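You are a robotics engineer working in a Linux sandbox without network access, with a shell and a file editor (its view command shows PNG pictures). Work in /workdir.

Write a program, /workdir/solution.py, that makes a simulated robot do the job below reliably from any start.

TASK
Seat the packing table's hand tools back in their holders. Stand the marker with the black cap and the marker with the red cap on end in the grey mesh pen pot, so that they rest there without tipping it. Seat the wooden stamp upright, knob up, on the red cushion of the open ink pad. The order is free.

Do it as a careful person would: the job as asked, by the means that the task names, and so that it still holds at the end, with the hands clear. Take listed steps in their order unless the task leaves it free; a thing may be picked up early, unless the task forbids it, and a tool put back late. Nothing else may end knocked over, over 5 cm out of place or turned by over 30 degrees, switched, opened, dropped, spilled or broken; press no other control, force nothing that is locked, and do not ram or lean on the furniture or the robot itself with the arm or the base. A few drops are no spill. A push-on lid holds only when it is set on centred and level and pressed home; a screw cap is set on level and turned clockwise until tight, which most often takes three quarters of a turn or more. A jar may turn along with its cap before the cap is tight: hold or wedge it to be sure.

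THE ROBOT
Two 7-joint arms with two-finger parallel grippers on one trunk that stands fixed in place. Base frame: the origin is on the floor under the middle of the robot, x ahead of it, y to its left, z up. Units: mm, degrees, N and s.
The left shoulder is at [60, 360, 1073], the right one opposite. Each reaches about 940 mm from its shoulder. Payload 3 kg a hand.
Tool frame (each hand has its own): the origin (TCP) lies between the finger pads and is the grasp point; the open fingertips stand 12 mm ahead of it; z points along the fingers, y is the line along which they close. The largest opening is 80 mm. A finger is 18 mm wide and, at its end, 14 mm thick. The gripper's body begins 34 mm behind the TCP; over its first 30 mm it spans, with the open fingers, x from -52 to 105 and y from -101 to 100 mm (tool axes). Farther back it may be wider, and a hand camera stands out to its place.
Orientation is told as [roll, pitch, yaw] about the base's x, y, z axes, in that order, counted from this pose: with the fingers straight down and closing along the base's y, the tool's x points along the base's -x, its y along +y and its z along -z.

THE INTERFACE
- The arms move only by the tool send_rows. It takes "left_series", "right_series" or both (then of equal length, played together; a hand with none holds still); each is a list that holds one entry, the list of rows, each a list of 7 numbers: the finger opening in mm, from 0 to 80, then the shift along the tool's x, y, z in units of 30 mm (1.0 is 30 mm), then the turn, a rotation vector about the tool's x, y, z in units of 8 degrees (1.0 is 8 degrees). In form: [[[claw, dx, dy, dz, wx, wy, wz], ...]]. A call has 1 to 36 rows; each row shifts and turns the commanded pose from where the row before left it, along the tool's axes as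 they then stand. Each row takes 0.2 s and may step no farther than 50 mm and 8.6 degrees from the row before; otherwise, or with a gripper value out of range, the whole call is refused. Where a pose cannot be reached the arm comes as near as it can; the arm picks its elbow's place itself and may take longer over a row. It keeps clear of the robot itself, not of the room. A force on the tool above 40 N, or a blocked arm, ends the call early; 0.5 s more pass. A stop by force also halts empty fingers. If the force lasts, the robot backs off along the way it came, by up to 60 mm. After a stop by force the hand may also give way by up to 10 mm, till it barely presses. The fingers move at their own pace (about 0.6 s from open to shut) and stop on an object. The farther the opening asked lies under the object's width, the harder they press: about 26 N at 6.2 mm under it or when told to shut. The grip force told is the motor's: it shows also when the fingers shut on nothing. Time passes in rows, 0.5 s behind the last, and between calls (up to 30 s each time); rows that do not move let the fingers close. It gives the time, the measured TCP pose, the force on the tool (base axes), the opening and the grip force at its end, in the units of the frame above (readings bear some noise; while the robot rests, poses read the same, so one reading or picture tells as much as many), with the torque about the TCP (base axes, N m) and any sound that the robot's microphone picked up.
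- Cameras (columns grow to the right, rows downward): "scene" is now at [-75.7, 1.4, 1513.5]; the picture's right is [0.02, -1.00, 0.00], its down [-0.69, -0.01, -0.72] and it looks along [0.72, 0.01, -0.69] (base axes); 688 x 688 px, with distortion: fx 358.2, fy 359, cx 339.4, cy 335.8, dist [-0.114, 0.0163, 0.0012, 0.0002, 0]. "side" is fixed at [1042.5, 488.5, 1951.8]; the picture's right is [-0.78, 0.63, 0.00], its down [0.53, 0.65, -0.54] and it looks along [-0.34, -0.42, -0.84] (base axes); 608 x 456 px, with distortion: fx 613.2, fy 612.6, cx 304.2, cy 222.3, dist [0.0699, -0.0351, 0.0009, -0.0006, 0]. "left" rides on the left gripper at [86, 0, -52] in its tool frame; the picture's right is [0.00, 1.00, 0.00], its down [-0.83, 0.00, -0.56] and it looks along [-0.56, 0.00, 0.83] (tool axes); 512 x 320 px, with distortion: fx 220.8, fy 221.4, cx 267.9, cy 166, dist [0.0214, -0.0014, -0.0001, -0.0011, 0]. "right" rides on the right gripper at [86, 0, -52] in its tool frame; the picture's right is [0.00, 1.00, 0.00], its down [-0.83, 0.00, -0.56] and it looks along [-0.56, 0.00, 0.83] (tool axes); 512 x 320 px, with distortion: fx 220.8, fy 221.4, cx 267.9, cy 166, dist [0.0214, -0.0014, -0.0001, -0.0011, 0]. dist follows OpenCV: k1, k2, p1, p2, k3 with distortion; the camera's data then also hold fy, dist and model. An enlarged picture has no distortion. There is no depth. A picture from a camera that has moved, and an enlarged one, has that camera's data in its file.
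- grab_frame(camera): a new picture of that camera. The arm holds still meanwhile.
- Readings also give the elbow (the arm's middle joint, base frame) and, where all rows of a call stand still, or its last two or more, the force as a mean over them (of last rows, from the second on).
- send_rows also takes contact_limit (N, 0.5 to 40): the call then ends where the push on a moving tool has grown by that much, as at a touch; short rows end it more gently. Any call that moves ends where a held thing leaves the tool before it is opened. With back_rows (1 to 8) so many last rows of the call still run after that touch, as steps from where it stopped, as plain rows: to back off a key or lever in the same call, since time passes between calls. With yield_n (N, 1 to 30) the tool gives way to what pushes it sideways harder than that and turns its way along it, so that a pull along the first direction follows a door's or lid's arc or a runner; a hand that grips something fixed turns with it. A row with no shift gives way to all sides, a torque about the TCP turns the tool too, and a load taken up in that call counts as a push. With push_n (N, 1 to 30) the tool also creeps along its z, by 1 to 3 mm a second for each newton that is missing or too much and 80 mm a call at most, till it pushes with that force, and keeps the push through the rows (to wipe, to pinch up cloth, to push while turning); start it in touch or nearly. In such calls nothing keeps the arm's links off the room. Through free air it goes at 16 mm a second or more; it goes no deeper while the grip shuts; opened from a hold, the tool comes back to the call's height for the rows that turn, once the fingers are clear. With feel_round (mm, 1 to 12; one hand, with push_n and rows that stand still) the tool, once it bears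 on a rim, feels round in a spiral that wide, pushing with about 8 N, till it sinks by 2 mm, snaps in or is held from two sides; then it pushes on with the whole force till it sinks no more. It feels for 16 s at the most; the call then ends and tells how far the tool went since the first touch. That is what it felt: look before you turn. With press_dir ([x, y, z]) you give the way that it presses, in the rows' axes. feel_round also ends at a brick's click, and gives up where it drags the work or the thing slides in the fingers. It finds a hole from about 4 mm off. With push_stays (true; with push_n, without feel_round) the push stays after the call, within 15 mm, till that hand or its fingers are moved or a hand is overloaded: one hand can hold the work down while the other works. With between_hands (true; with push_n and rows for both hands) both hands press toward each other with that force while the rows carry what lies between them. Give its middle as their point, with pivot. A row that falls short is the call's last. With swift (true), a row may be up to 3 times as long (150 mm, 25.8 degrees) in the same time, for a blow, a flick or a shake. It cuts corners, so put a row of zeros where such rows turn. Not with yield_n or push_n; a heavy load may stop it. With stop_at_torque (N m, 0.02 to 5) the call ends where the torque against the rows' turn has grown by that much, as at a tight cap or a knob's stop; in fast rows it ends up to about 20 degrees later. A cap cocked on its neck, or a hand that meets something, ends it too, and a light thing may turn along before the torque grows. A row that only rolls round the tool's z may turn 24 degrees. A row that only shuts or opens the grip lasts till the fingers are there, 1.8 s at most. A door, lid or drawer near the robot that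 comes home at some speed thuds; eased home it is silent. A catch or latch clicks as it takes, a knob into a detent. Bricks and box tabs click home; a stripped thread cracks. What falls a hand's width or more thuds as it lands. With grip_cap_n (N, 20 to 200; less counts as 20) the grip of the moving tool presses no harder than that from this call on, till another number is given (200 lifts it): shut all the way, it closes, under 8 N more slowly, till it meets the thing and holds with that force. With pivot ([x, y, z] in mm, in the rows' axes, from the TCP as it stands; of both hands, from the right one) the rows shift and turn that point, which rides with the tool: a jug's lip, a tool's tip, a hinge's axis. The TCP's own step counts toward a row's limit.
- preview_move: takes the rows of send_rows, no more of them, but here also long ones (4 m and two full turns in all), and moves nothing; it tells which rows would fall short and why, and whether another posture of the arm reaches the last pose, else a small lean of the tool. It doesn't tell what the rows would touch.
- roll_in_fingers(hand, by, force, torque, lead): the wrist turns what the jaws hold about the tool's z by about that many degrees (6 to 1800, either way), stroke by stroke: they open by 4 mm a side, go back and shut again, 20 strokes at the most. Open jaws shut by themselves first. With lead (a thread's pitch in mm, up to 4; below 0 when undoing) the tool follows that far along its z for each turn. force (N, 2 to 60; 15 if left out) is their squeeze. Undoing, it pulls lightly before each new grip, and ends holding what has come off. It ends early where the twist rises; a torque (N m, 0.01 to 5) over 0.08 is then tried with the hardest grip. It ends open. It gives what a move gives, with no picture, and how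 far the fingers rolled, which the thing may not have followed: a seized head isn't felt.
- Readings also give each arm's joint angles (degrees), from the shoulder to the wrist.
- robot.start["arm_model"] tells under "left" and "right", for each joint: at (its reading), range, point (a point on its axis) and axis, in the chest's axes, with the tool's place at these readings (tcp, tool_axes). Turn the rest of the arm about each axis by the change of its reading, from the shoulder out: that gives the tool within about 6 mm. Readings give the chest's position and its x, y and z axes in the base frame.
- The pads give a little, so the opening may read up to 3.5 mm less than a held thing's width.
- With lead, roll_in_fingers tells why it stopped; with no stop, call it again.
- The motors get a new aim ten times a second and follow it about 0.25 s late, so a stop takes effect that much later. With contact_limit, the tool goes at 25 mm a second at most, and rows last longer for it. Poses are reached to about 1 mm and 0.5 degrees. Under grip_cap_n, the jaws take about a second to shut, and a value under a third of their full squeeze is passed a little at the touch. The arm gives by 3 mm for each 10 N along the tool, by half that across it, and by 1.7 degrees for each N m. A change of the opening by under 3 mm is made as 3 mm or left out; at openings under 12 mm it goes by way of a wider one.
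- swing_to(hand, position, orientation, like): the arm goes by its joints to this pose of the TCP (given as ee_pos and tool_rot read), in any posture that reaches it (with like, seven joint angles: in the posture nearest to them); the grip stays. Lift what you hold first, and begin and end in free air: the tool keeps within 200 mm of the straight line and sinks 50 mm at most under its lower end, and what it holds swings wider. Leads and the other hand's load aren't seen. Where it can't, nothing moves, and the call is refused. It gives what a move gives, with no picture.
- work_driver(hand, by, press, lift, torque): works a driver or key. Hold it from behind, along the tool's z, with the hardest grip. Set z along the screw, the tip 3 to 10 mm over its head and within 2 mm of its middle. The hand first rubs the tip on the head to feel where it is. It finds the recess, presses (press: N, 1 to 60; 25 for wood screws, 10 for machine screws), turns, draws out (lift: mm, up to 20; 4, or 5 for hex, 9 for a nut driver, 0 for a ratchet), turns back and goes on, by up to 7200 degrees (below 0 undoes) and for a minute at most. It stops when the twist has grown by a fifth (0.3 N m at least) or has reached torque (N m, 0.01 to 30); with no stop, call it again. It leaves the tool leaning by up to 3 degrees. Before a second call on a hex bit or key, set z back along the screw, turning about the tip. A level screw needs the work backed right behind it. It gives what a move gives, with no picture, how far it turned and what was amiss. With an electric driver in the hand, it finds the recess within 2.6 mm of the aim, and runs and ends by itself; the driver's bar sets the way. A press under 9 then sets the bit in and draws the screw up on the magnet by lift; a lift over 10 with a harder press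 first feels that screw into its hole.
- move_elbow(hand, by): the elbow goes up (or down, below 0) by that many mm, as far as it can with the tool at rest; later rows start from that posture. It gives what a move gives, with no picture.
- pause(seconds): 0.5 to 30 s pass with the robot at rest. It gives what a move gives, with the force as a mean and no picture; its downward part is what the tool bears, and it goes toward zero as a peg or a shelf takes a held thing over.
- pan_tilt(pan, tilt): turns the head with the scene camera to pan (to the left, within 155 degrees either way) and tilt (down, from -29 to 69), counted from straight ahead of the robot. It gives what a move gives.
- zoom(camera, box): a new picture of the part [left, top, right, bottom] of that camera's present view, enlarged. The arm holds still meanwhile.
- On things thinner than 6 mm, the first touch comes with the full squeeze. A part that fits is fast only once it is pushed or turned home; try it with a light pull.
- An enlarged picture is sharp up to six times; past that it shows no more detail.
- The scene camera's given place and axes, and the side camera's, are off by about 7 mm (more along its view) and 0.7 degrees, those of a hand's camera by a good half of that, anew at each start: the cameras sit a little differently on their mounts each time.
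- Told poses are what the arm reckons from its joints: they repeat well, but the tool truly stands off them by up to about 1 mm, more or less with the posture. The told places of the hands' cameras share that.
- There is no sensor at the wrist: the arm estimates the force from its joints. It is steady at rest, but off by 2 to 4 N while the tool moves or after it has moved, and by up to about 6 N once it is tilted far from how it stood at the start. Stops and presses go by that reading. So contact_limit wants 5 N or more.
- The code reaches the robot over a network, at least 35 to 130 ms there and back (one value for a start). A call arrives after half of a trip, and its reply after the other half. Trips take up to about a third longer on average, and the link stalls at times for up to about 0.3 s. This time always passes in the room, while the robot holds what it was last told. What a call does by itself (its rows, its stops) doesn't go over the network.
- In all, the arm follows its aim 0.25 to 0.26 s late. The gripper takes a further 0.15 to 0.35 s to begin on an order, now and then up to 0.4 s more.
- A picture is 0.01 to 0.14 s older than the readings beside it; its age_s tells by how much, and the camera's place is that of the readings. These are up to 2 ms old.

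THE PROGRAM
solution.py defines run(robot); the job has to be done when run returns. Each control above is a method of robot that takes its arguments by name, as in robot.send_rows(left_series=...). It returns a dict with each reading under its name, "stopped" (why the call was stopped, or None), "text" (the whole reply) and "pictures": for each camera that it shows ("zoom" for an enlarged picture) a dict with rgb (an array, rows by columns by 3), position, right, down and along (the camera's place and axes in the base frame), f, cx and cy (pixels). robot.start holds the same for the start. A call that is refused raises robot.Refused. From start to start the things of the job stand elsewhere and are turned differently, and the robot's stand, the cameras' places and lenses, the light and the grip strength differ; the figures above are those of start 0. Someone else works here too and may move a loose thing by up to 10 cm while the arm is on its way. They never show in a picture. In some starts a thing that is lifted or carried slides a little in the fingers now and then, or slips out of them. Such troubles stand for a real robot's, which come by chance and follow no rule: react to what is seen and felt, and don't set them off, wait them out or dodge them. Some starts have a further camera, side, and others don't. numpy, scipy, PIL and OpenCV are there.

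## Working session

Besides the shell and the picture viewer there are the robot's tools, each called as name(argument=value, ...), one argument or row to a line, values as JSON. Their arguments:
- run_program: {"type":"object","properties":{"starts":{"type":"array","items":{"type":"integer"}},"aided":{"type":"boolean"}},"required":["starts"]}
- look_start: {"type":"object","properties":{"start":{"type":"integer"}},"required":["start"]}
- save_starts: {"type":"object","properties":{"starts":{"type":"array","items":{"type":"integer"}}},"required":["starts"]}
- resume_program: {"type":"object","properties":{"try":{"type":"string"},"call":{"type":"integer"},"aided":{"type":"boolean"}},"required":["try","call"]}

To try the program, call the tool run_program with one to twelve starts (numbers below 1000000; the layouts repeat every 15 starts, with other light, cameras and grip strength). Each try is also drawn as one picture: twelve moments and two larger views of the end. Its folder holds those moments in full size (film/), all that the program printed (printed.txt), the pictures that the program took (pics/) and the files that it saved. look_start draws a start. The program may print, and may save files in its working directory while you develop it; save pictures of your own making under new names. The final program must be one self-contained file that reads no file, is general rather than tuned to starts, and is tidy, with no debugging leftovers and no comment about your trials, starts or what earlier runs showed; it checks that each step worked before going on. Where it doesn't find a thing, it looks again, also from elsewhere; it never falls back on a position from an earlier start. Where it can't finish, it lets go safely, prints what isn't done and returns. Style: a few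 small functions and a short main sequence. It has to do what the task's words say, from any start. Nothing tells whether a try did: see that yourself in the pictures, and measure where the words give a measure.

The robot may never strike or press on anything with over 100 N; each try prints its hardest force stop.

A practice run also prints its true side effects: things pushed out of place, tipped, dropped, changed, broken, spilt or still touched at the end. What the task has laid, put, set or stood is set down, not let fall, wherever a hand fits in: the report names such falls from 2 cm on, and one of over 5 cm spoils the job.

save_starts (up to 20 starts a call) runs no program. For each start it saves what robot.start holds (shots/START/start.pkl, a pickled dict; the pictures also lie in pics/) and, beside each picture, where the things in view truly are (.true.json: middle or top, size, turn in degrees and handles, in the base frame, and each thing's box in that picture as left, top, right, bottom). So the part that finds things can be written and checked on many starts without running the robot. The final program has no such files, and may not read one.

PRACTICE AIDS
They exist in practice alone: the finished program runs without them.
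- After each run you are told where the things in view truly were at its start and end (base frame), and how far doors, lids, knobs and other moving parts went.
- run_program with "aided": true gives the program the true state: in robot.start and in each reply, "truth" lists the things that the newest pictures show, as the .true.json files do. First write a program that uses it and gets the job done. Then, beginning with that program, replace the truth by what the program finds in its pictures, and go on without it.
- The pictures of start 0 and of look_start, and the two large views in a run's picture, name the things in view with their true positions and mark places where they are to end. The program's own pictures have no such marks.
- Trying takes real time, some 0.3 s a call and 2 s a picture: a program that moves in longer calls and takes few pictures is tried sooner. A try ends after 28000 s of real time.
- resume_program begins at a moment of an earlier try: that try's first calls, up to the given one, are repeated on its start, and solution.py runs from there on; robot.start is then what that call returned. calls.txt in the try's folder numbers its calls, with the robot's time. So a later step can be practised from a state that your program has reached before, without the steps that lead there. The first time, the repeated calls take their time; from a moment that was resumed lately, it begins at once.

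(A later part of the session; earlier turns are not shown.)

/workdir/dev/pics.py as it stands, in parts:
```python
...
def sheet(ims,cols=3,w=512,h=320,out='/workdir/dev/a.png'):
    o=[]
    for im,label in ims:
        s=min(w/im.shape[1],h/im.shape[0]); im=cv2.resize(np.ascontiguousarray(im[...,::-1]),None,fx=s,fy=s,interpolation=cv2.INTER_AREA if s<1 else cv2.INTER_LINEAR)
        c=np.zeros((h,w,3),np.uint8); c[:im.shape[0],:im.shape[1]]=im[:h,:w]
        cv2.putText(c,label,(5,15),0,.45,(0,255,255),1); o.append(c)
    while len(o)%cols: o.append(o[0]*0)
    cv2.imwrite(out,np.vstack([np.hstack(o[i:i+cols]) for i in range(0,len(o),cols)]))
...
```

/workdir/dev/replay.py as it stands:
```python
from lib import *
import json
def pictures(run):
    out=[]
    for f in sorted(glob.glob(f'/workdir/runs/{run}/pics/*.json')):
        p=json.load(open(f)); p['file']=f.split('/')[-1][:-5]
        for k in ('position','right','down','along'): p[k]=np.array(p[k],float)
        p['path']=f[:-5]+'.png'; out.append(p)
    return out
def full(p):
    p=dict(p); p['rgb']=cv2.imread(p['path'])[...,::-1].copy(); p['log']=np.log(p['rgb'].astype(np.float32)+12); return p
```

run_program(
  starts=[46,47,48,49,50,51,52,53,54,55,56,57],
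)

```text
start 46: the program ran to its end; ended at 238 s after 161 calls; force stops 0; side effects: none; picture: runs/021_start46/film.png
truly, at the start (base frame, mm): marker pen middle [754.0, 178.0, 769.0], turned -169.0 degrees; pen pot top [853.0, 55.0, 764.0], turned -2.0 degrees; marker pen middle [718.0, -151.0, 769.0], turned 153.0 degrees; inspection stamp middle [838.0, -307.0, 798.0], turned -95.0 degrees; ink pad top [694.0, 279.0, 774.0], turned -81.0 degrees; ink pad middle [730.0, 285.0, 768.0], turned -81.0 degrees; pen pot middle [853.0, 55.0, 809.0], turned -2.0 degrees
truly, at the end (base frame, mm): marker pen middle [869.0, 54.0, 831.0], turned -25.0 degrees; pen pot top [853.0, 55.0, 764.0], turned -2.0 degrees; marker pen middle [839.0, 55.0, 831.0], turned 3.0 degrees; inspection stamp middle [697.0, 278.0, 812.0], turned -77.0 degrees; ink pad top [694.0, 279.0, 774.0], turned -81.0 degrees
truly, parts that move: top drawer slides from 0 (shut) to 315 (open) mm: 0 at the start, 0 to 0 on the way, 0 at the end; second drawer slides from 0 (shut) to 315 (open) mm: 0 at the start, 0 to 0 on the way, 0 at the end; check scale tare button slides from 0 (shut) to 2 (open) mm: -0 at the start, -0 to -0 on the way, -0 at the end
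Done: both markers stand in the pot and the stamp sits on the pad.

start 47: the program ran to its end; ended at 237 s after 160 calls; force stops 0; side effects: none; picture: runs/021_start47/film.png
truly, at the start (base frame, mm): marker pen middle [647.0, 75.0, 769.0], turned -54.0 degrees; pen pot top [783.0, 53.0, 764.0], turned 173.0 degrees; marker pen middle [707.0, -261.0, 769.0], turned 146.0 degrees; inspection stamp middle [649.0, -441.0, 798.0], turned 33.0 degrees; ink pad top [688.0, 280.0, 774.0], turned 96.0 degrees; ink pad middle [652.0, 276.0, 768.0], turned 96.0 degrees; pen pot middle [783.0, 53.0, 809.0], turned 173.0 degrees
truly, at the end (base frame, mm): marker pen middle [796.0, 50.0, 831.0], turned 54.0 degrees; pen pot top [783.0, 53.0, 764.0], turned 173.0 degrees; marker pen middle [768.0, 50.0, 831.0], turned 4.0 degrees; inspection stamp middle [687.0, 280.0, 812.0], turned -79.0 degrees; ink pad top [688.0, 280.0, 774.0], turned 96.0 degrees
truly, parts that move: top drawer slides from 0 (shut) to 315 (open) mm: 0 at the start, 0 to 0 on the way, 0 at the end; second drawer slides from 0 (shut) to 315 (open) mm: 0 at the start, 0 to 0 on the way, 0 at the end
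Done: both markers stand in the pot and the stamp sits on the pad.

start 48: the program ran to its end; ended at 208 s after 134 calls; force stops 0; side effects: none; picture: runs/021_start48/film.png
truly, at the start (base frame, mm): marker pen middle [654.0, 78.0, 769.0], turned 19.0 degrees; pen pot top [667.0, -18.0, 764.0], turned 82.0 degrees; marker pen middle [615.0, -293.0, 769.0], turned -97.0 degrees; inspection stamp middle [802.0, -442.0, 798.0], turned 165.0 degrees; ink pad top [675.0, 226.0, 774.0], turned -38.0 degrees; pen pot middle [667.0, -18.0, 809.0], turned 82.0 degrees; ink pad middle [697.0, 254.0, 768.0], turned -38.0 degrees; blue and white tea cup middle [966.0, 143.0, 794.0], turned 51.0 degrees; blue and white tea cup middle [958.0, 48.0, 794.0], turned -51.0 degrees
truly, at the end (base frame, mm): marker pen middle [686.0, -17.0, 831.0], turned 81.0 degrees; pen pot top [667.0, -18.0, 764.0], turned 82.0 degrees; marker pen middle [653.0, -20.0, 831.0], turned -12.0 degrees; inspection stamp middle [674.0, 225.0, 812.0], turned 140.0 degrees; ink pad top [674.0, 225.0, 774.0], turned -38.0 degrees
truly, parts that move: top drawer slides from 0 (shut) to 315 (open) mm: 0 at the start, 0 to 0 on the way, 0 at the end; check scale tare button slides from 0 (shut) to 2 (open) mm: -0 at the start, -0 to -0 on the way, -0 at the end; second drawer slides from 0 (shut) to 315 (open) mm: 0 at the start, 0 to 0 on the way, 0 at the end
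Done: both markers stand in the pot and the stamp sits on the pad.

start 49: the program ran to its end; ended at 332 s after 216 calls; force stops 0; side effects: none; picture: runs/021_start49/film.png
truly, at the start (base frame, mm): marker pen middle [587.0, 105.0, 769.0], turned -109.0 degrees; pen pot top [746.0, -188.0, 764.0], turned 160.0 degrees; marker pen middle [602.0, -156.0, 769.0], turned 2.0 degrees; inspection stamp middle [573.0, -353.0, 798.0], turned -71.0 degrees; ink pad top [707.0, 267.0, 774.0], turned 85.0 degrees; ink pad middle [671.0, 270.0, 768.0], turned 85.0 degrees; pen pot middle [746.0, -188.0, 809.0], turned 160.0 degrees; shipping box middle [925.0, -330.0, 825.0], turned -90.0 degrees; blue and white tea cup middle [908.0, 48.0, 794.0], turned -52.0 degrees; blue and white tea cup middle [916.0, 143.0, 794.0], turned 51.0 degrees
truly, at the end (base frame, mm): marker pen middle [760.0, -182.0, 831.0], turned -41.0 degrees; pen pot top [746.0, -188.0, 764.0], turned 160.0 degrees; marker pen middle [737.0, -208.0, 831.0], turned 166.0 degrees; inspection stamp middle [710.0, 265.0, 812.0], turned -94.0 degrees; ink pad top [707.0, 267.0, 774.0], turned 85.0 degrees
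truly, parts that move: top drawer slides from 0 (shut) to 315 (open) mm: 0 at the start, 0 to 0 on the way, 0 at the end
Looking again: the red marker slipped out
Looking again: the red marker slipped out
Looking again: the red marker is not where it was
Done: both markers stand in the pot and the stamp sits on the pad.

start 50: the program ran to its end; ended at 274 s after 180 calls; force stops 0; side effects: none; picture: runs/021_start50/film.png
truly, at the start (base frame, mm): marker pen middle [726.0, 147.0, 769.0], turned 171.0 degrees; pen pot top [665.0, -289.0, 764.0], turned 96.0 degrees; marker pen middle [691.0, -389.0, 769.0], turned 176.0 degrees; inspection stamp middle [595.0, -446.0, 798.0], turned 17.0 degrees; ink pad top [619.0, 246.0, 774.0], turned -25.0 degrees; pen pot middle [665.0, -289.0, 809.0], turned 96.0 degrees; ink pad middle [634.0, 279.0, 768.0], turned -25.0 degrees; blue and white tea cup middle [908.0, 48.0, 794.0], turned -52.0 degrees
truly, at the end (base frame, mm): marker pen middle [691.0, -295.0, 832.0], turned 153.0 degrees; pen pot top [665.0, -289.0, 764.0], turned 96.0 degrees; marker pen middle [654.0, -283.0, 831.0], turned -26.0 degrees; inspection stamp middle [613.0, 238.0, 812.0], turned -26.0 degrees; ink pad top [620.0, 245.0, 774.0], turned -25.0 degrees; pen pot middle [665.0, -289.0, 809.0], turned 96.0 degrees
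truly, parts that move: top drawer slides from 0 (shut) to 315 (open) mm: 0 at the start, 0 to 0 on the way, 0 at the end; check scale tare button slides from 0 (shut) to 2 (open) mm: -0 at the start, -0 to -0 on the way, -0 at the end; second drawer slides from 0 (shut) to 315 (open) mm: 0 at the start, 0 to 0 on the way, 0 at the end
Looking again: the black marker is not where it was
Done: both markers stand in the pot and the stamp sits on the pad.

start 51: the program ran to its end; ended at 199 s after 130 calls; force stops 0; side effects: none; picture: runs/021_start51/film.png
truly, at the start (base frame, mm): marker pen middle [744.0, 25.0, 769.0], turned 41.0 degrees; pen pot top [782.0, -235.0, 764.0], turned 20.0 degrees; marker pen middle [690.0, -83.0, 769.0], turned 23.0 degrees; inspection stamp middle [765.0, -525.0, 798.0], turned -159.0 degrees; ink pad top [654.0, 219.0, 774.0], turned -128.0 degrees; ink pad middle [682.0, 197.0, 768.0], turned -128.0 degrees; pen pot middle [782.0, -235.0, 809.0], turned 20.0 degrees; gold label sticker middle [895.0, 315.0, 760.0], turned -90.0 degrees
truly, at the end (base frame, mm): marker pen middle [779.0, -250.0, 831.0], turned 41.0 degrees; pen pot top [782.0, -235.0, 764.0], turned 20.0 degrees; marker pen middle [807.0, -232.0, 831.0], turned 39.0 degrees; inspection stamp middle [652.0, 219.0, 812.0], turned -128.0 degrees; ink pad top [653.0, 219.0, 774.0], turned -128.0 degrees
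truly, parts that move: top drawer slides from 0 (shut) to 315 (open) mm: 0 at the start, 0 to 0 on the way, 0 at the end; check scale tare button slides from 0 (shut) to 2 (open) mm: -0 at the start, -0 to -0 on the way, -0 at the end
Done: both markers stand in the pot and the stamp sits on the pad.

start 52: the program ran to its end; ended at 196 s after 133 calls; force stops 0; side effects: none; picture: runs/021_start52/film.png
truly, at the start (base frame, mm): marker pen middle [762.0, 40.0, 769.0], turned -154.0 degrees; pen pot top [794.0, -146.0, 764.0], turned -175.0 degrees; marker pen middle [650.0, -184.0, 769.0], turned 30.0 degrees; inspection stamp middle [648.0, -384.0, 798.0], turned -132.0 degrees; ink pad top [661.0, 279.0, 774.0], turned -123.0 degrees; ink pad middle [691.0, 259.0, 768.0], turned -123.0 degrees; pen pot middle [794.0, -146.0, 809.0], turned -175.0 degrees
truly, at the end (base frame, mm): marker pen middle [783.0, -141.0, 831.0], turned -12.0 degrees; pen pot top [794.0, -146.0, 764.0], turned -175.0 degrees; marker pen middle [810.0, -138.0, 831.0], turned -35.0 degrees; inspection stamp middle [663.0, 274.0, 812.0], turned -122.0 degrees; ink pad top [661.0, 278.0, 774.0], turned -123.0 degrees
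truly, parts that move: top drawer slides from 0 (shut) to 315 (open) mm: 0 at the start, 0 to 0 on the way, 0 at the end; check scale tare button slides from 0 (shut) to 2 (open) mm: -0 at the start, -0 to -0 on the way, -0 at the end; second drawer slides from 0 (shut) to 315 (open) mm: 0 at the start, 0 to 0 on the way, 0 at the end
Done: both markers stand in the pot and the stamp sits on the pad.

start 53: the program ran to its end; ended at 274 s after 185 calls; force stops 0; side effects: none; picture: runs/021_start53/film.png
truly, at the start (base frame, mm): marker pen middle [614.0, 71.0, 769.0], turned 98.0 degrees; pen pot top [773.0, -31.0, 764.0], turned 140.0 degrees; marker pen middle [641.0, -168.0, 769.0], turned -21.0 degrees; inspection stamp middle [808.0, -443.0, 798.0], turned 101.0 degrees; ink pad top [736.0, 255.0, 774.0], turned -155.0 degrees; ink pad middle [751.0, 222.0, 768.0], turned -155.0 degrees; pen pot middle [773.0, -31.0, 809.0], turned 140.0 degrees; gold label sticker middle [895.0, 365.0, 760.0], turned -90.0 degrees; shipping box middle [975.0, -330.0, 825.0], turned -90.0 degrees; blue and white tea cup middle [968.0, 243.0, 794.0], turned 25.0 degrees; blue and white tea cup middle [966.0, 143.0, 794.0], turned 51.0 degrees; gold label sticker middle [895.0, 405.0, 760.0], turned -90.0 degrees
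truly, at the end (base frame, mm): marker pen middle [758.0, -31.0, 831.0], turned 4.0 degrees; pen pot top [773.0, -31.0, 764.0], turned 140.0 degrees; marker pen middle [789.0, -32.0, 831.0], turned 69.0 degrees; inspection stamp middle [732.0, 254.0, 812.0], turned 26.0 degrees; ink pad top [736.0, 255.0, 774.0], turned -155.0 degrees
truly, parts that move: top drawer slides from 0 (shut) to 315 (open) mm: 0 at the start, 0 to 0 on the way, 0 at the end; check scale tare button slides from 0 (shut) to 2 (open) mm: -0 at the start, -0 to -0 on the way, -0 at the end; second drawer slides from 0 (shut) to 315 (open) mm: 0 at the start, 0 to 0 on the way, 0 at the end
Done: both markers stand in the pot and the stamp sits on the pad.

start 54: the program ran to its end; ended at 234 s after 159 calls; force stops 0; side effects: none; picture: runs/021_start54/film.png
truly, at the start (base frame, mm): marker pen middle [671.0, -98.0, 769.0], turned -65.0 degrees; pen pot top [627.0, 42.0, 764.0], turned 6.0 degrees; marker pen middle [685.0, -304.0, 769.0], turned 119.0 degrees; inspection stamp middle [765.0, -482.0, 798.0], turned -117.0 degrees; ink pad top [687.0, 236.0, 774.0], turned 75.0 degrees; pen pot middle [627.0, 42.0, 809.0], turned 6.0 degrees; ink pad middle [652.0, 246.0, 768.0], turned 75.0 degrees
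truly, at the end (base frame, mm): marker pen middle [649.0, 44.0, 831.0], turned -139.0 degrees; pen pot top [627.0, 42.0, 764.0], turned 6.0 degrees; marker pen middle [612.0, 40.0, 831.0], turned 3.0 degrees; inspection stamp middle [688.0, 236.0, 812.0], turned -106.0 degrees; ink pad top [687.0, 237.0, 774.0], turned 75.0 degrees
truly, parts that move: top drawer slides from 0 (shut) to 315 (open) mm: 0 at the start, 0 to 0 on the way, 0 at the end; check scale tare button slides from 0 (shut) to 2 (open) mm: -0 at the start, -0 to -0 on the way, -0 at the end; second drawer slides from 0 (shut) to 315 (open) mm: 0 at the start, 0 to 0 on the way, 0 at the end
Done: both markers stand in the pot and the stamp sits on the pad.

start 55: the program ran to its end; ended at 264 s after 175 calls; force stops 0; side effects: none; picture: runs/021_start55/film.png
truly, at the start (base frame, mm): marker pen middle [752.0, 64.0, 769.0], turned -19.0 degrees; pen pot top [786.0, -36.0, 764.0], turned -98.0 degrees; marker pen middle [735.0, -319.0, 769.0], turned -91.0 degrees; inspection stamp middle [619.0, -253.0, 798.0], turned 65.0 degrees; ink pad top [703.0, 225.0, 774.0], turned -33.0 degrees; ink pad middle [723.0, 255.0, 768.0], turned -33.0 degrees; pen pot middle [786.0, -36.0, 809.0], turned -98.0 degrees; shipping box middle [975.0, -330.0, 825.0], turned -90.0 degrees; blue and white tea cup middle [966.0, 143.0, 794.0], turned 51.0 degrees; blue and white tea cup middle [958.0, 48.0, 794.0], turned -51.0 degrees
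truly, at the end (base frame, mm): marker pen middle [804.0, -40.0, 831.0], turned 73.0 degrees; pen pot top [786.0, -36.0, 764.0], turned -98.0 degrees; marker pen middle [767.0, -34.0, 831.0], turned -1.0 degrees; inspection stamp middle [701.0, 222.0, 812.0], turned 147.0 degrees; ink pad top [703.0, 225.0, 774.0], turned -33.0 degrees
truly, parts that move: top drawer slides from 0 (shut) to 315 (open) mm: 0 at the start, 0 to 0 on the way, 0 at the end; second drawer slides from 0 (shut) to 315 (open) mm: 0 at the start, 0 to 0 on the way, 0 at the end
Looking again: the black marker is not where it was
Done: both markers stand in the pot and the stamp sits on the pad.

start 56: the program ran to its end; ended at 347 s after 230 calls; force stops 0; side effects: none; picture: runs/021_start56/film.png
truly, at the start (base frame, mm): marker pen middle [662.0, 37.0, 769.0], turned 158.0 degrees; pen pot top [682.0, -75.0, 764.0], turned 147.0 degrees; marker pen middle [713.0, -307.0, 769.0], turned -75.0 degrees; inspection stamp middle [760.0, -424.0, 798.0], turned 133.0 degrees; ink pad top [665.0, 278.0, 774.0], turned -166.0 degrees; ink pad middle [674.0, 243.0, 768.0], turned -166.0 degrees; pen pot middle [682.0, -75.0, 809.0], turned 147.0 degrees; shipping box middle [975.0, -330.0, 825.0], turned -90.0 degrees
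truly, at the end (base frame, mm): marker pen middle [703.0, -77.0, 831.0], turned 125.0 degrees; pen pot top [682.0, -75.0, 764.0], turned 147.0 degrees; marker pen middle [671.0, -66.0, 831.0], turned -16.0 degrees; inspection stamp middle [665.0, 275.0, 812.0], turned -170.0 degrees; ink pad top [666.0, 278.0, 774.0], turned -166.0 degrees
truly, parts that move: top drawer slides from 0 (shut) to 315 (open) mm: 0 at the start, 0 to 0 on the way, 0 at the end; check scale tare button slides from 0 (shut) to 2 (open) mm: -0 at the start, -0 to -0 on the way, -0 at the end; second drawer slides from 0 (shut) to 315 (open) mm: 0 at the start, 0 to 0 on the way, 0 at the end
Looking again: the red marker slipped out
Looking again: the red marker slipped out
Looking again: the red marker slipped out
Done: both markers stand in the pot and the stamp sits on the pad.

start 57: the program ran to its end; ended at 576 s after 370 calls; force stops 0; side effects: none; picture: runs/021_start57/film.png
truly, at the start (base frame, mm): marker pen middle [652.0, 155.0, 769.0], turned 44.0 degrees; pen pot top [785.0, 10.0, 764.0], turned -74.0 degrees; marker pen middle [662.0, -217.0, 769.0], turned 178.0 degrees; inspection stamp middle [704.0, -342.0, 798.0], turned 75.0 degrees; ink pad top [728.0, 282.0, 774.0], turned -27.0 degrees; ink pad middle [744.0, 314.0, 768.0], turned -27.0 degrees; pen pot middle [785.0, 10.0, 809.0], turned -74.0 degrees
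truly, at the end (base frame, mm): marker pen middle [802.0, 8.0, 831.0], turned -29.0 degrees; pen pot top [785.0, 10.0, 764.0], turned -74.0 degrees; marker pen middle [771.0, -1.0, 831.0], turned -34.0 degrees; inspection stamp middle [728.0, 279.0, 812.0], turned 149.0 degrees; ink pad top [727.0, 281.0, 774.0], turned -27.0 degrees
truly, parts that move: top drawer slides from 0 (shut) to 315 (open) mm: 0 at the start, 0 to 0 on the way, 0 at the end; second drawer slides from 0 (shut) to 315 (open) mm: 0 at the start, 0 to 0 on the way, 0 at the end
Looking again: the black marker slipped out
Looking again: the black marker slipped out
Looking again: the red marker slipped out
Looking again: the red marker slipped out
Looking again: the red marker slipped out
Done: both markers stand in the pot and the stamp sits on the pad.
```

```bash
cd /workdir/dev; cat > ends.py <<'E'
from replay import *
ims=[]
for r in sorted(glob.glob(f'/workdir/runs/{sys.argv[1]}_*')):
    run=r.split('/')[-1]; P=pictures(run)
    last=max(i for i,p in enumerate(P) if p['file'].endswith('scene'))
    for k in (3,4):
        im=full(P[last+k])['rgb']; h,w=im.shape[:2]; ims.append((im[h//6:h*5//6,w//6:w*5//6],run[4:]))
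sheet(ims,6,290,290)
E
python ends.py 021
```

```text
(no output)
```

View /workdir/dev/a.png

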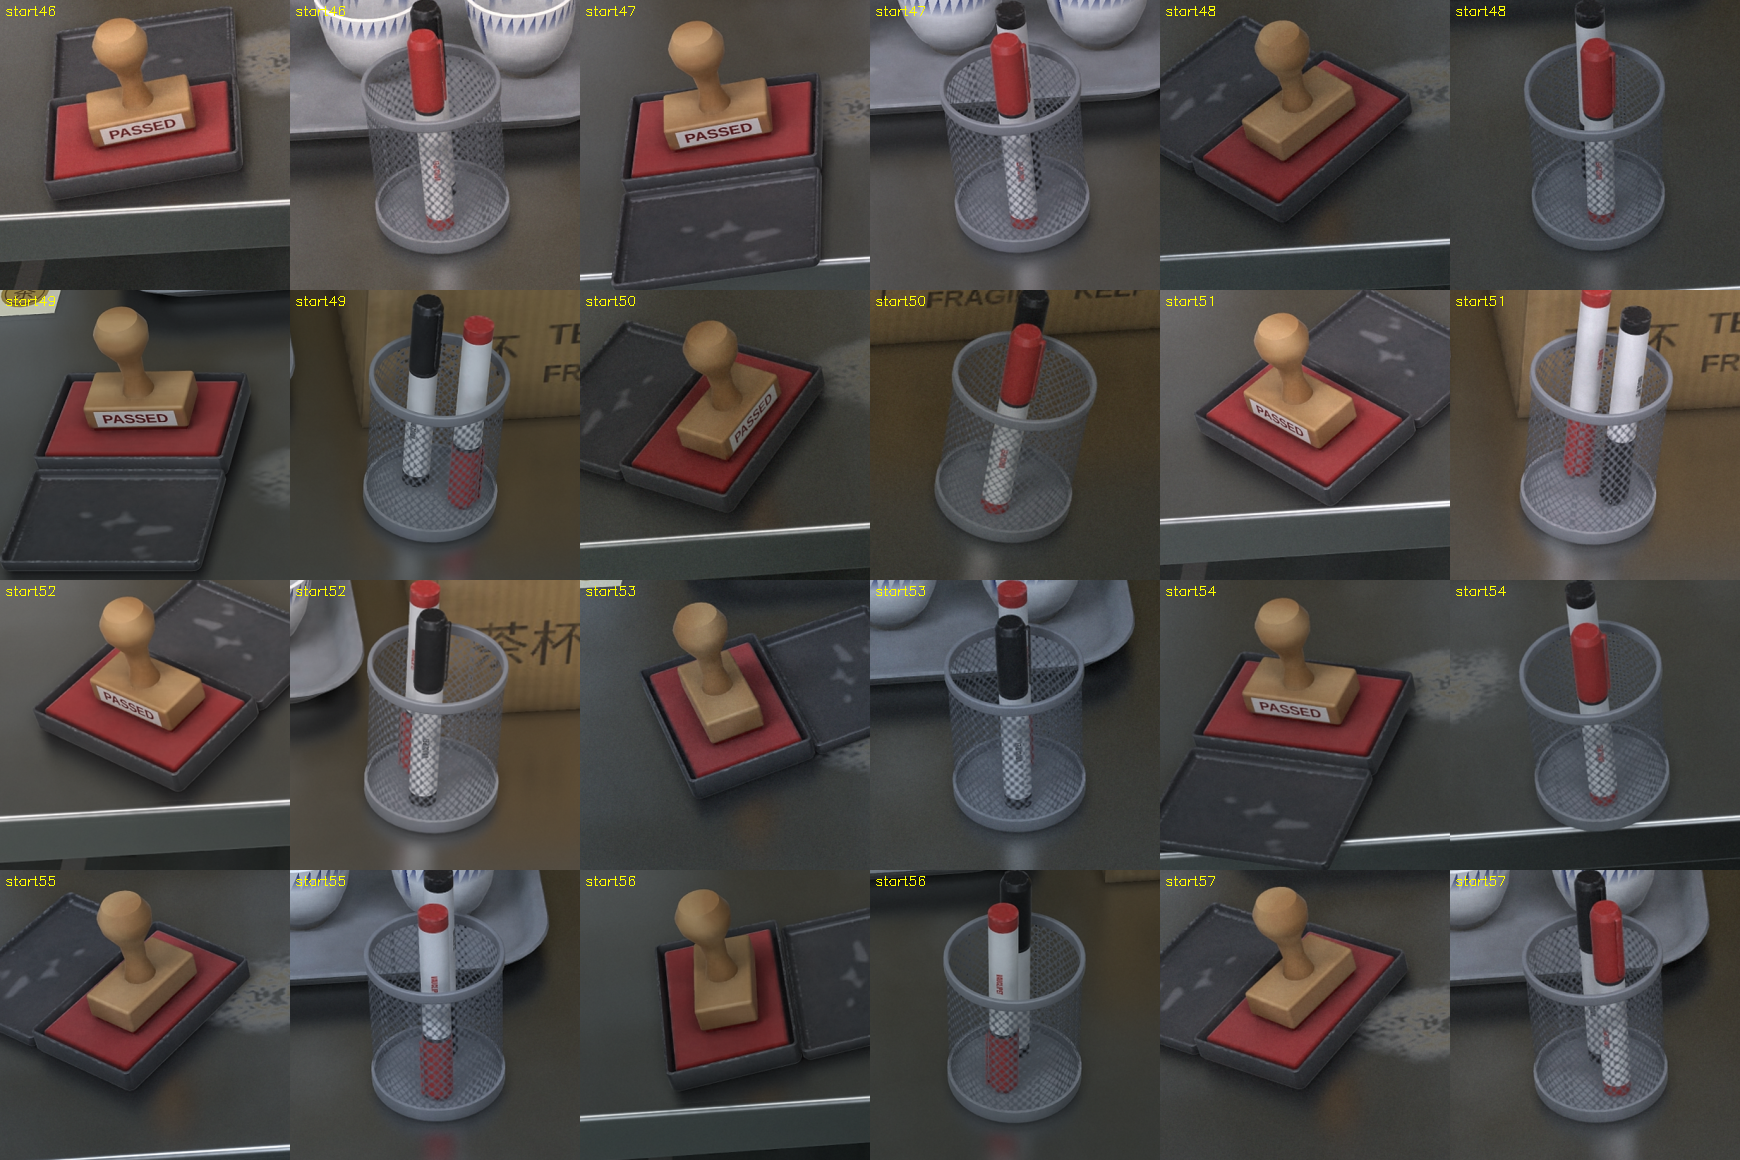

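resume_program(
  try="020_start39",
  call=271,
)

```text
start 39: the program ran to its end; ended at 472 s after 79 calls; force stops 0; side effects: marker black on the floor; picture: runs/022_start39/film.png
truly, at the start (base frame, mm): marker pen middle [671.0, -98.0, 769.0], turned -65.0 degrees; pen pot top [627.0, 42.0, 764.0], turned 6.0 degrees; marker pen middle [685.0, -304.0, 769.0], turned 119.0 degrees; inspection stamp middle [765.0, -482.0, 798.0], turned -117.0 degrees; ink pad top [687.0, 236.0, 774.0], turned 75.0 degrees; ink pad middle [652.0, 246.0, 768.0], turned 75.0 degrees; pen pot middle [627.0, 42.0, 809.0], turned 6.0 degrees; blue and white tea cup middle [966.0, 143.0, 794.0], turned 51.0 degrees; blue and white tea cup middle [968.0, 243.0, 794.0], turned 25.0 degrees; gold label sticker middle [895.0, 365.0, 760.0], turned -90.0 degrees; blue and white tea cup middle [958.0, 48.0, 794.0], turned -51.0 degrees; gold label sticker middle [895.0, 405.0, 760.0], turned -90.0 degrees; gold label sticker middle [935.0, 365.0, 760.0], turned -90.0 degrees; sticker backing card middle [935.0, 385.0, 760.0], turned -90.0 degrees; gold label sticker middle [935.0, 405.0, 760.0], turned -90.0 degrees
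truly, at the end (base frame, mm): marker pen middle [302.0, -64.0, 9.0], turned -176.0 degrees; pen pot top [627.0, 42.0, 764.0], turned 6.0 degrees; marker pen middle [646.0, 42.0, 831.0], turned 143.0 degrees; inspection stamp middle [686.0, 240.0, 812.0], turned -107.0 degrees; ink pad top [687.0, 236.0, 774.0], turned 75.0 degrees
truly, parts that move: top drawer slides from 0 (shut) to 315 (open) mm: 0 at the start, 0 to 0 on the way, 0 at the end; check scale tare button slides from 0 (shut) to 2 (open) mm: -0 at the start, -0 to -0 on the way, -0 at the end; second drawer slides from 0 (shut) to 315 (open) mm: 0 at the start, 0 to 0 on the way, 0 at the end
Not done: the black marker is not seen in the pot
```

run_program(
  starts=[58,59,60,61,62,63,64,65,66,67,68,69],
)

```text
start 58: the program ran to its end; ended at 218 s after 160 calls; force stops 0; side effects: none; picture: runs/023_start58/film.png
truly, at the start (base frame, mm): marker pen middle [679.0, 34.0, 769.0], turned -125.0 degrees; pen pot top [796.0, -5.0, 764.0], turned -20.0 degrees; marker pen middle [690.0, -265.0, 769.0], turned -1.0 degrees; inspection stamp middle [793.0, -438.0, 798.0], turned -18.0 degrees; ink pad top [767.0, 196.0, 774.0], turned 2.0 degrees; ink pad middle [766.0, 232.0, 768.0], turned 2.0 degrees; pen pot middle [796.0, -5.0, 809.0], turned -20.0 degrees
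truly, at the end (base frame, mm): marker pen middle [813.0, -6.0, 831.0], turned -55.0 degrees; pen pot top [796.0, -5.0, 764.0], turned -20.0 degrees; marker pen middle [779.0, -6.0, 831.0], turned -21.0 degrees; inspection stamp middle [765.0, 193.0, 812.0], turned 1.0 degrees; ink pad top [767.0, 196.0, 774.0], turned 2.0 degrees
truly, parts that move: check scale tare button slides from 0 (shut) to 2 (open) mm: -0 at the start, -0 to -0 on the way, -0 at the end; top drawer slides from 0 (shut) to 315 (open) mm: 0 at the start, 0 to 0 on the way, 0 at the end; second drawer slides from 0 (shut) to 315 (open) mm: 0 at the start, 0 to 0 on the way, 0 at the end
Done: both markers stand in the pot and the stamp sits on the pad.

start 59: the program ran to its end; ended at 281 s after 186 calls; force stops 0; side effects: none; picture: runs/023_start59/film.png
truly, at the start (base frame, mm): marker pen middle [792.0, 67.0, 769.0], turned 18.0 degrees; pen pot top [855.0, -144.0, 764.0], turned 174.0 degrees; marker pen middle [745.0, -325.0, 769.0], turned 28.0 degrees; inspection stamp middle [715.0, -445.0, 798.0], turned -76.0 degrees; ink pad top [747.0, 260.0, 774.0], turned 5.0 degrees; ink pad middle [744.0, 296.0, 768.0], turned 5.0 degrees
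truly, at the end (base frame, mm): marker pen middle [838.0, -144.0, 831.0], turned -8.0 degrees; pen pot top [855.0, -144.0, 764.0], turned 174.0 degrees; marker pen middle [872.0, -145.0, 831.0], turned 26.0 degrees; inspection stamp middle [746.0, 255.0, 812.0], turned 1.0 degrees; ink pad top [747.0, 260.0, 774.0], turned 5.0 degrees
truly, parts that move: top drawer slides from 0 (shut) to 315 (open) mm: 0 at the start, 0 to 0 on the way, 0 at the end; check scale tare button slides from 0 (shut) to 2 (open) mm: -0 at the start, -0 to -0 on the way, -0 at the end; second drawer slides from 0 (shut) to 315 (open) mm: 0 at the start, 0 to 0 on the way, 0 at the end
Done: both markers stand in the pot and the stamp sits on the pad.

start 60: the program ran to its end; ended at 194 s after 134 calls; force stops 0; side effects: none; picture: runs/023_start60/film.png
truly, at the start (base frame, mm): marker pen middle [626.0, -64.0, 769.0], turned 105.0 degrees; pen pot top [730.0, 57.0, 764.0], turned -12.0 degrees; marker pen middle [737.0, -243.0, 769.0], turned -15.0 degrees; inspection stamp middle [783.0, -481.0, 798.0], turned -147.0 degrees; ink pad top [674.0, 253.0, 774.0], turned -92.0 degrees; pen pot middle [730.0, 57.0, 809.0], turned -12.0 degrees; ink pad middle [710.0, 252.0, 768.0], turned -92.0 degrees; blue and white tea cup middle [966.0, 142.0, 794.0], turned 51.0 degrees; blue and white tea cup middle [958.0, 48.0, 794.0], turned -52.0 degrees; blue and white tea cup middle [968.0, 243.0, 794.0], turned 25.0 degrees; gold label sticker middle [895.0, 365.0, 760.0], turned -90.0 degrees; blue and white tea cup middle [956.0, -49.0, 794.0], turned 3.0 degrees; gold label sticker middle [895.0, 405.0, 760.0], turned -90.0 degrees; gold label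 sticker middle [935.0, 365.0, 760.0], turned -90.0 degrees; sticker backing card middle [935.0, 385.0, 760.0], turned -90.0 degrees; cup tray middle [1025.0, 100.0, 771.0], turned -89.0 degrees
truly, at the end (base frame, mm): marker pen middle [745.0, 60.0, 831.0], turned -32.0 degrees; pen pot top [730.0, 57.0, 764.0], turned -12.0 degrees; marker pen middle [718.0, 57.0, 831.0], turned -1.0 degrees; inspection stamp middle [671.0, 250.0, 812.0], turned -93.0 degrees; ink pad top [674.0, 254.0, 774.0], turned -92.0 degrees
truly, parts that move: top drawer slides from 0 (shut) to 315 (open) mm: 0 at the start, 0 to 0 on the way, 0 at the end; check scale tare button slides from 0 (shut) to 2 (open) mm: -0 at the start, -0 to -0 on the way, -0 at the end; second drawer slides from 0 (shut) to 315 (open) mm: 0 at the start, 0 to 0 on the way, 0 at the end
Done: both markers stand in the pot and the stamp sits on the pad.

start 61: the program ran to its end; ended at 466 s after 315 calls; force stops 0; side effects: none; picture: runs/023_start61/film.png
truly, at the start (base frame, mm): marker pen middle [754.0, 178.0, 769.0], turned -169.0 degrees; pen pot top [853.0, 55.0, 764.0], turned -2.0 degrees; marker pen middle [718.0, -151.0, 769.0], turned 153.0 degrees; inspection stamp middle [838.0, -307.0, 798.0], turned -95.0 degrees; ink pad top [694.0, 279.0, 774.0], turned -81.0 degrees; ink pad middle [730.0, 285.0, 768.0], turned -81.0 degrees
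truly, at the end (base frame, mm): marker pen middle [871.0, 57.0, 831.0], turned -97.0 degrees; pen pot top [853.0, 55.0, 764.0], turned -2.0 degrees; marker pen middle [838.0, 64.0, 831.0], turned -83.0 degrees; inspection stamp middle [694.0, 279.0, 812.0], turned -83.0 degrees; ink pad top [695.0, 278.0, 774.0], turned -81.0 degrees
truly, parts that move: top drawer slides from 0 (shut) to 315 (open) mm: 0 at the start, 0 to 0 on the way, 0 at the end; second drawer slides from 0 (shut) to 315 (open) mm: 0 at the start, 0 to 0 on the way, 0 at the end; check scale tare button slides from 0 (shut) to 2 (open) mm: -0 at the start, -0 to -0 on the way, -0 at the end
Looking again: the black marker is not where it was
Looking again: the red marker slipped out
Looking again: the red marker slipped out
Looking again: the red marker slipped out
Looking again: the red marker slipped out
Done: both markers stand in the pot and the stamp sits on the pad.

start 62: the program ran to its end; ended at 246 s after 177 calls; force stops 0; side effects: none; picture: runs/023_start62/film.png
truly, at the start (base frame, mm): marker pen middle [647.0, 75.0, 769.0], turned -54.0 degrees; pen pot top [783.0, 53.0, 764.0], turned 173.0 degrees; marker pen middle [707.0, -261.0, 769.0], turned 146.0 degrees; inspection stamp middle [649.0, -441.0, 798.0], turned 33.0 degrees; ink pad top [688.0, 280.0, 774.0], turned 96.0 degrees; ink pad middle [652.0, 276.0, 768.0], turned 96.0 degrees; pen pot middle [783.0, 53.0, 809.0], turned 173.0 degrees; blue and white tea cup middle [958.0, 98.0, 794.0], turned -52.0 degrees; blue and white tea cup middle [966.0, 192.0, 794.0], turned 51.0 degrees; blue and white tea cup middle [968.0, 293.0, 794.0], turned 25.0 degrees; blue and white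 tea cup middle [956.0, 1.0, 794.0], turned 3.0 degrees; gold label sticker middle [895.0, 415.0, 760.0], turned -90.0 degrees
truly, at the end (base frame, mm): marker pen middle [795.0, 53.0, 831.0], turned 55.0 degrees; pen pot top [783.0, 53.0, 764.0], turned 173.0 degrees; marker pen middle [767.0, 54.0, 831.0], turned 4.0 degrees; inspection stamp middle [689.0, 280.0, 812.0], turned -80.0 degrees; ink pad top [688.0, 280.0, 774.0], turned 96.0 degrees
truly, parts that move: top drawer slides from 0 (shut) to 315 (open) mm: 0 at the start, 0 to 0 on the way, 0 at the end; second drawer slides from 0 (shut) to 315 (open) mm: 0 at the start, 0 to 0 on the way, 0 at the end
Looking again: the black marker is not where it was
Done: both markers stand in the pot and the stamp sits on the pad.

start 63: the program ran to its end; ended at 182 s after 133 calls; force stops 0; side effects: none; picture: runs/023_start63/film.png
truly, at the start (base frame, mm): marker pen middle [654.0, 78.0, 769.0], turned 19.0 degrees; pen pot top [667.0, -18.0, 764.0], turned 82.0 degrees; marker pen middle [615.0, -293.0, 769.0], turned -97.0 degrees; inspection stamp middle [802.0, -442.0, 798.0], turned 165.0 degrees; ink pad top [675.0, 226.0, 774.0], turned -38.0 degrees; ink pad middle [697.0, 254.0, 768.0], turned -38.0 degrees; pen pot middle [667.0, -18.0, 809.0], turned 82.0 degrees
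truly, at the end (base frame, mm): marker pen middle [684.0, -23.0, 831.0], turned 107.0 degrees; pen pot top [667.0, -18.0, 764.0], turned 82.0 degrees; marker pen middle [654.0, -12.0, 831.0], turned -27.0 degrees; inspection stamp middle [669.0, 226.0, 812.0], turned 142.0 degrees; ink pad top [675.0, 226.0, 774.0], turned -38.0 degrees
truly, parts that move: top drawer slides from 0 (shut) to 315 (open) mm: 0 at the start, 0 to 0 on the way, 0 at the end; check scale tare button slides from 0 (shut) to 2 (open) mm: -0 at the start, -0 to -0 on the way, -0 at the end; second drawer slides from 0 (shut) to 315 (open) mm: 0 at the start, 0 to 0 on the way, 0 at the end
Done: both markers stand in the pot and the stamp sits on the pad.

start 64: the program ran to its end; ended at 196 s after 133 calls; force stops 0; side effects: none; picture: runs/023_start64/film.png
truly, at the start (base frame, mm): marker pen middle [587.0, 105.0, 769.0], turned -109.0 degrees; pen pot top [746.0, -188.0, 764.0], turned 160.0 degrees; marker pen middle [602.0, -156.0, 769.0], turned 2.0 degrees; inspection stamp middle [573.0, -353.0, 798.0], turned -71.0 degrees; ink pad top [707.0, 267.0, 774.0], turned 85.0 degrees; pen pot middle [746.0, -188.0, 809.0], turned 160.0 degrees; ink pad middle [671.0, 270.0, 768.0], turned 85.0 degrees; blue and white tea cup middle [916.0, 143.0, 794.0], turned 51.0 degrees; blue and white tea cup middle [908.0, 48.0, 794.0], turned -52.0 degrees; blue and white tea cup middle [918.0, 243.0, 794.0], turned 25.0 degrees; shipping box middle [925.0, -330.0, 825.0], turned -90.0 degrees; blue and white tea cup middle [906.0, -49.0, 794.0], turned 3.0 degrees; gold label sticker middle [845.0, 365.0, 760.0], turned -90.0 degrees; cup tray middle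 [975.0, 100.0, 771.0], turned -89.0 degrees; gold label sticker middle [885.0, 365.0, 760.0], turned -90.0 degrees
truly, at the end (base frame, mm): marker pen middle [736.0, -184.0, 831.0], turned -11.0 degrees; pen pot top [746.0, -188.0, 764.0], turned 160.0 degrees; marker pen middle [764.0, -178.0, 831.0], turned -49.0 degrees; inspection stamp middle [706.0, 268.0, 812.0], turned -94.0 degrees; ink pad top [707.0, 266.0, 774.0], turned 85.0 degrees
truly, parts that move: check scale tare button slides from 0 (shut) to 2 (open) mm: -0 at the start, -0 to -0 on the way, -0 at the end; top drawer slides from 0 (shut) to 315 (open) mm: 0 at the start, 0 to 0 on the way, 0 at the end
Done: both markers stand in the pot and the stamp sits on the pad.

start 65: the program ran to its end; ended at 360 s after 248 calls; force stops 0; side effects: none; picture: runs/023_start65/film.png
truly, at the start (base frame, mm): marker pen middle [726.0, 147.0, 769.0], turned 171.0 degrees; pen pot top [665.0, -289.0, 764.0], turned 96.0 degrees; marker pen middle [691.0, -389.0, 769.0], turned 176.0 degrees; inspection stamp middle [595.0, -446.0, 798.0], turned 17.0 degrees; ink pad top [619.0, 246.0, 774.0], turned -25.0 degrees; pen pot middle [665.0, -289.0, 809.0], turned 96.0 degrees; ink pad middle [634.0, 279.0, 768.0], turned -25.0 degrees; blue and white tea cup middle [916.0, 143.0, 794.0], turned 51.0 degrees; blue and white tea cup middle [908.0, 48.0, 794.0], turned -52.0 degrees; blue and white tea cup middle [918.0, 243.0, 794.0], turned 25.0 degrees; blue and white tea cup middle [906.0, -49.0, 794.0], turned 3.0 degrees; gold label sticker middle [845.0, 365.0, 760.0], turned -90.0 degrees; cup tray middle [975.0, 100.0, 771.0], turned -89.0 degrees;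 gold label sticker middle [885.0, 365.0, 760.0], turned -90.0 degrees
truly, at the end (base frame, mm): marker pen middle [681.0, -289.0, 831.0], turned 102.0 degrees; pen pot top [665.0, -289.0, 764.0], turned 96.0 degrees; marker pen middle [644.0, -281.0, 831.0], turned -3.0 degrees; inspection stamp middle [620.0, 246.0, 812.0], turned -17.0 degrees; ink pad top [619.0, 246.0, 774.0], turned -25.0 degrees; pen pot middle [665.0, -289.0, 809.0], turned 96.0 degrees
truly, parts that move: top drawer slides from 0 (shut) to 315 (open) mm: 0 at the start, 0 to 0 on the way, 0 at the end; check scale tare button slides from 0 (shut) to 2 (open) mm: -0 at the start, -0 to -0 on the way, -0 at the end
Looking again: the black marker slipped out
Looking again: the stamp slipped out
Looking again: the red marker is not where it was
Looking again: the black marker slipped out
Done: both markers stand in the pot and the stamp sits on the pad.

start 66: the program ran to its end; ended at 417 s after 293 calls; force stops 0; side effects: none; picture: runs/023_start66/film.png
truly, at the start (base frame, mm): marker pen middle [744.0, 25.0, 769.0], turned 41.0 degrees; pen pot top [782.0, -235.0, 764.0], turned 20.0 degrees; marker pen middle [690.0, -83.0, 769.0], turned 23.0 degrees; inspection stamp middle [765.0, -525.0, 798.0], turned -159.0 degrees; ink pad top [654.0, 219.0, 774.0], turned -128.0 degrees; pen pot middle [782.0, -235.0, 809.0], turned 20.0 degrees
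truly, at the end (base frame, mm): marker pen middle [768.0, -226.0, 831.0], turned -69.0 degrees; pen pot top [782.0, -235.0, 764.0], turned 20.0 degrees; marker pen middle [796.0, -235.0, 831.0], turned 27.0 degrees; inspection stamp middle [651.0, 215.0, 812.0], turned -126.0 degrees; ink pad top [654.0, 219.0, 774.0], turned -128.0 degrees
truly, parts that move: top drawer slides from 0 (shut) to 315 (open) mm: 0 at the start, 0 to 0 on the way, 0 at the end; check scale tare button slides from 0 (shut) to 2 (open) mm: -0 at the start, -0 to -0 on the way, -0 at the end
Looking again: the red marker slipped out
Looking again: the red marker slipped out
Looking again: the black marker slipped out
Looking again: the black marker slipped out
Looking again: the black marker slipped out
Done: both markers stand in the pot and the stamp sits on the pad.

start 67: the program ran to its end; ended at 269 s after 205 calls; force stops 0; side effects: none; picture: runs/023_start67/film.png
truly, at the start (base frame, mm): marker pen middle [762.0, 40.0, 769.0], turned -154.0 degrees; pen pot top [794.0, -146.0, 764.0], turned -175.0 degrees; marker pen middle [650.0, -184.0, 769.0], turned 30.0 degrees; inspection stamp middle [648.0, -384.0, 798.0], turned -132.0 degrees; ink pad top [661.0, 279.0, 774.0], turned -123.0 degrees; ink pad middle [691.0, 259.0, 768.0], turned -123.0 degrees; pen pot middle [794.0, -146.0, 809.0], turned -175.0 degrees
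truly, at the end (base frame, mm): marker pen middle [788.0, -162.0, 831.0], turned 51.0 degrees; pen pot top [794.0, -146.0, 764.0], turned -175.0 degrees; marker pen middle [808.0, -133.0, 831.0], turned -34.0 degrees; inspection stamp middle [661.0, 279.0, 812.0], turned -121.0 degrees; ink pad top [661.0, 278.0, 774.0], turned -123.0 degrees
truly, parts that move: top drawer slides from 0 (shut) to 315 (open) mm: 0 at the start, 0 to 0 on the way, 0 at the end; second drawer slides from 0 (shut) to 315 (open) mm: 0 at the start, 0 to 0 on the way, 0 at the end; check scale tare button slides from 0 (shut) to 2 (open) mm: -0 at the start, -0 to -0 on the way, -0 at the end
Looking again: the stamp slipped out
Looking again: the black marker slipped out
Done: both markers stand in the pot and the stamp sits on the pad.

start 68: the program ran to its end; ended at 280 s after 202 calls; force stops 0; side effects: none; picture: runs/023_start68/film.png
truly, at the start (base frame, mm): marker pen middle [614.0, 71.0, 769.0], turned 98.0 degrees; pen pot top [773.0, -31.0, 764.0], turned 140.0 degrees; marker pen middle [641.0, -168.0, 769.0], turned -21.0 degrees; inspection stamp middle [808.0, -443.0, 798.0], turned 101.0 degrees; ink pad top [736.0, 255.0, 774.0], turned -155.0 degrees; ink pad middle [751.0, 222.0, 768.0], turned -155.0 degrees; pen pot middle [773.0, -31.0, 809.0], turned 140.0 degrees
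truly, at the end (base frame, mm): marker pen middle [793.0, -34.0, 831.0], turned 80.0 degrees; pen pot top [773.0, -31.0, 764.0], turned 140.0 degrees; marker pen middle [755.0, -33.0, 831.0], turned 113.0 degrees; inspection stamp middle [732.0, 259.0, 812.0], turned 24.0 degrees; ink pad top [736.0, 255.0, 774.0], turned -155.0 degrees
truly, parts that move: top drawer slides from 0 (shut) to 315 (open) mm: 0 at the start, 0 to 0 on the way, 0 at the end; check scale tare button slides from 0 (shut) to 2 (open) mm: -0 at the start, -0 to -0 on the way, -0 at the end; second drawer slides from 0 (shut) to 315 (open) mm: 0 at the start, 0 to 0 on the way, 0 at the end
Looking again: the red marker is not where it was
Done: both markers stand in the pot and the stamp sits on the pad.

start 69: the program ran to its end; ended at 316 s after 225 calls; force stops 0; side effects: none; picture: runs/023_start69/film.png
truly, at the start (base frame, mm): marker pen middle [671.0, -98.0, 769.0], turned -65.0 degrees; pen pot top [627.0, 42.0, 764.0], turned 6.0 degrees; marker pen middle [685.0, -304.0, 769.0], turned 119.0 degrees; inspection stamp middle [765.0, -482.0, 798.0], turned -117.0 degrees; ink pad top [687.0, 236.0, 774.0], turned 75.0 degrees; pen pot middle [627.0, 42.0, 809.0], turned 6.0 degrees; ink pad middle [652.0, 246.0, 768.0], turned 75.0 degrees; blue and white tea cup middle [958.0, 48.0, 794.0], turned -52.0 degrees; blue and white tea cup middle [966.0, 142.0, 794.0], turned 51.0 degrees
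truly, at the end (base frame, mm): marker pen middle [611.0, 41.0, 831.0], turned 108.0 degrees; pen pot top [627.0, 42.0, 764.0], turned 6.0 degrees; marker pen middle [643.0, 42.0, 831.0], turned 123.0 degrees; inspection stamp middle [683.0, 235.0, 812.0], turned -106.0 degrees; ink pad top [688.0, 237.0, 774.0], turned 75.0 degrees
truly, parts that move: top drawer slides from 0 (shut) to 315 (open) mm: 0 at the start, 0 to 0 on the way, 0 at the end; check scale tare button slides from 0 (shut) to 2 (open) mm: -0 at the start, -0 to -0 on the way, -0 at the end; second drawer slides from 0 (shut) to 315 (open) mm: 0 at the start, 0 to 0 on the way, 0 at the end
Looking again: the black marker slipped out
Looking again: the black marker slipped out
Looking again: the black marker slipped out
Done: both markers stand in the pot and the stamp sits on the pad.
```

```bash
cd /workdir/dev; python ends.py 023; cd ..; cp solution.py dev/old/final_023.py; cmp solution.py runs/023_start69/solution.py && cmp solution.py runs/021_start46/solution.py && echo same; grep -nE "open\(|pickle|truth|print\(|import " solution.py; grep -c "slipped out" runs/02[13]_*/printed.txt | grep -v ":0"; cat runs/02[13]_*/printed.txt | grep -c "slipped out"; grep -l "not where" runs/02[13]_*/printed.txt | wc -l
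```

```text
same
8:import functools
9:import itertools
11:import cv2
12:import numpy as np
13:from scipy.ndimage import maximum_filter1d
14:from scipy.optimize import least_squares
15:from scipy.sparse import csr_matrix
16:from scipy.sparse.csgraph import dijkstra
17:from scipy.spatial import KDTree
18:from scipy.spatial.transform import Rotation
19:from scipy.special import expit
870:            print(f"Setting the {name} down anew: {trouble}")
894:        print(f"Looking again: {trouble}")
926:    print("Not done: " + "; ".join(undone) if undone else "Done: both markers stand in the pot and the stamp sits on the pad.")
runs/021_start49/printed.txt:2
runs/021_start56/printed.txt:3
runs/021_start57/printed.txt:5
runs/023_start61/printed.txt:4
runs/023_start65/printed.txt:3
runs/023_start66/printed.txt:5
runs/023_start67/printed.txt:2
runs/023_start69/printed.txt:3
27
7
```

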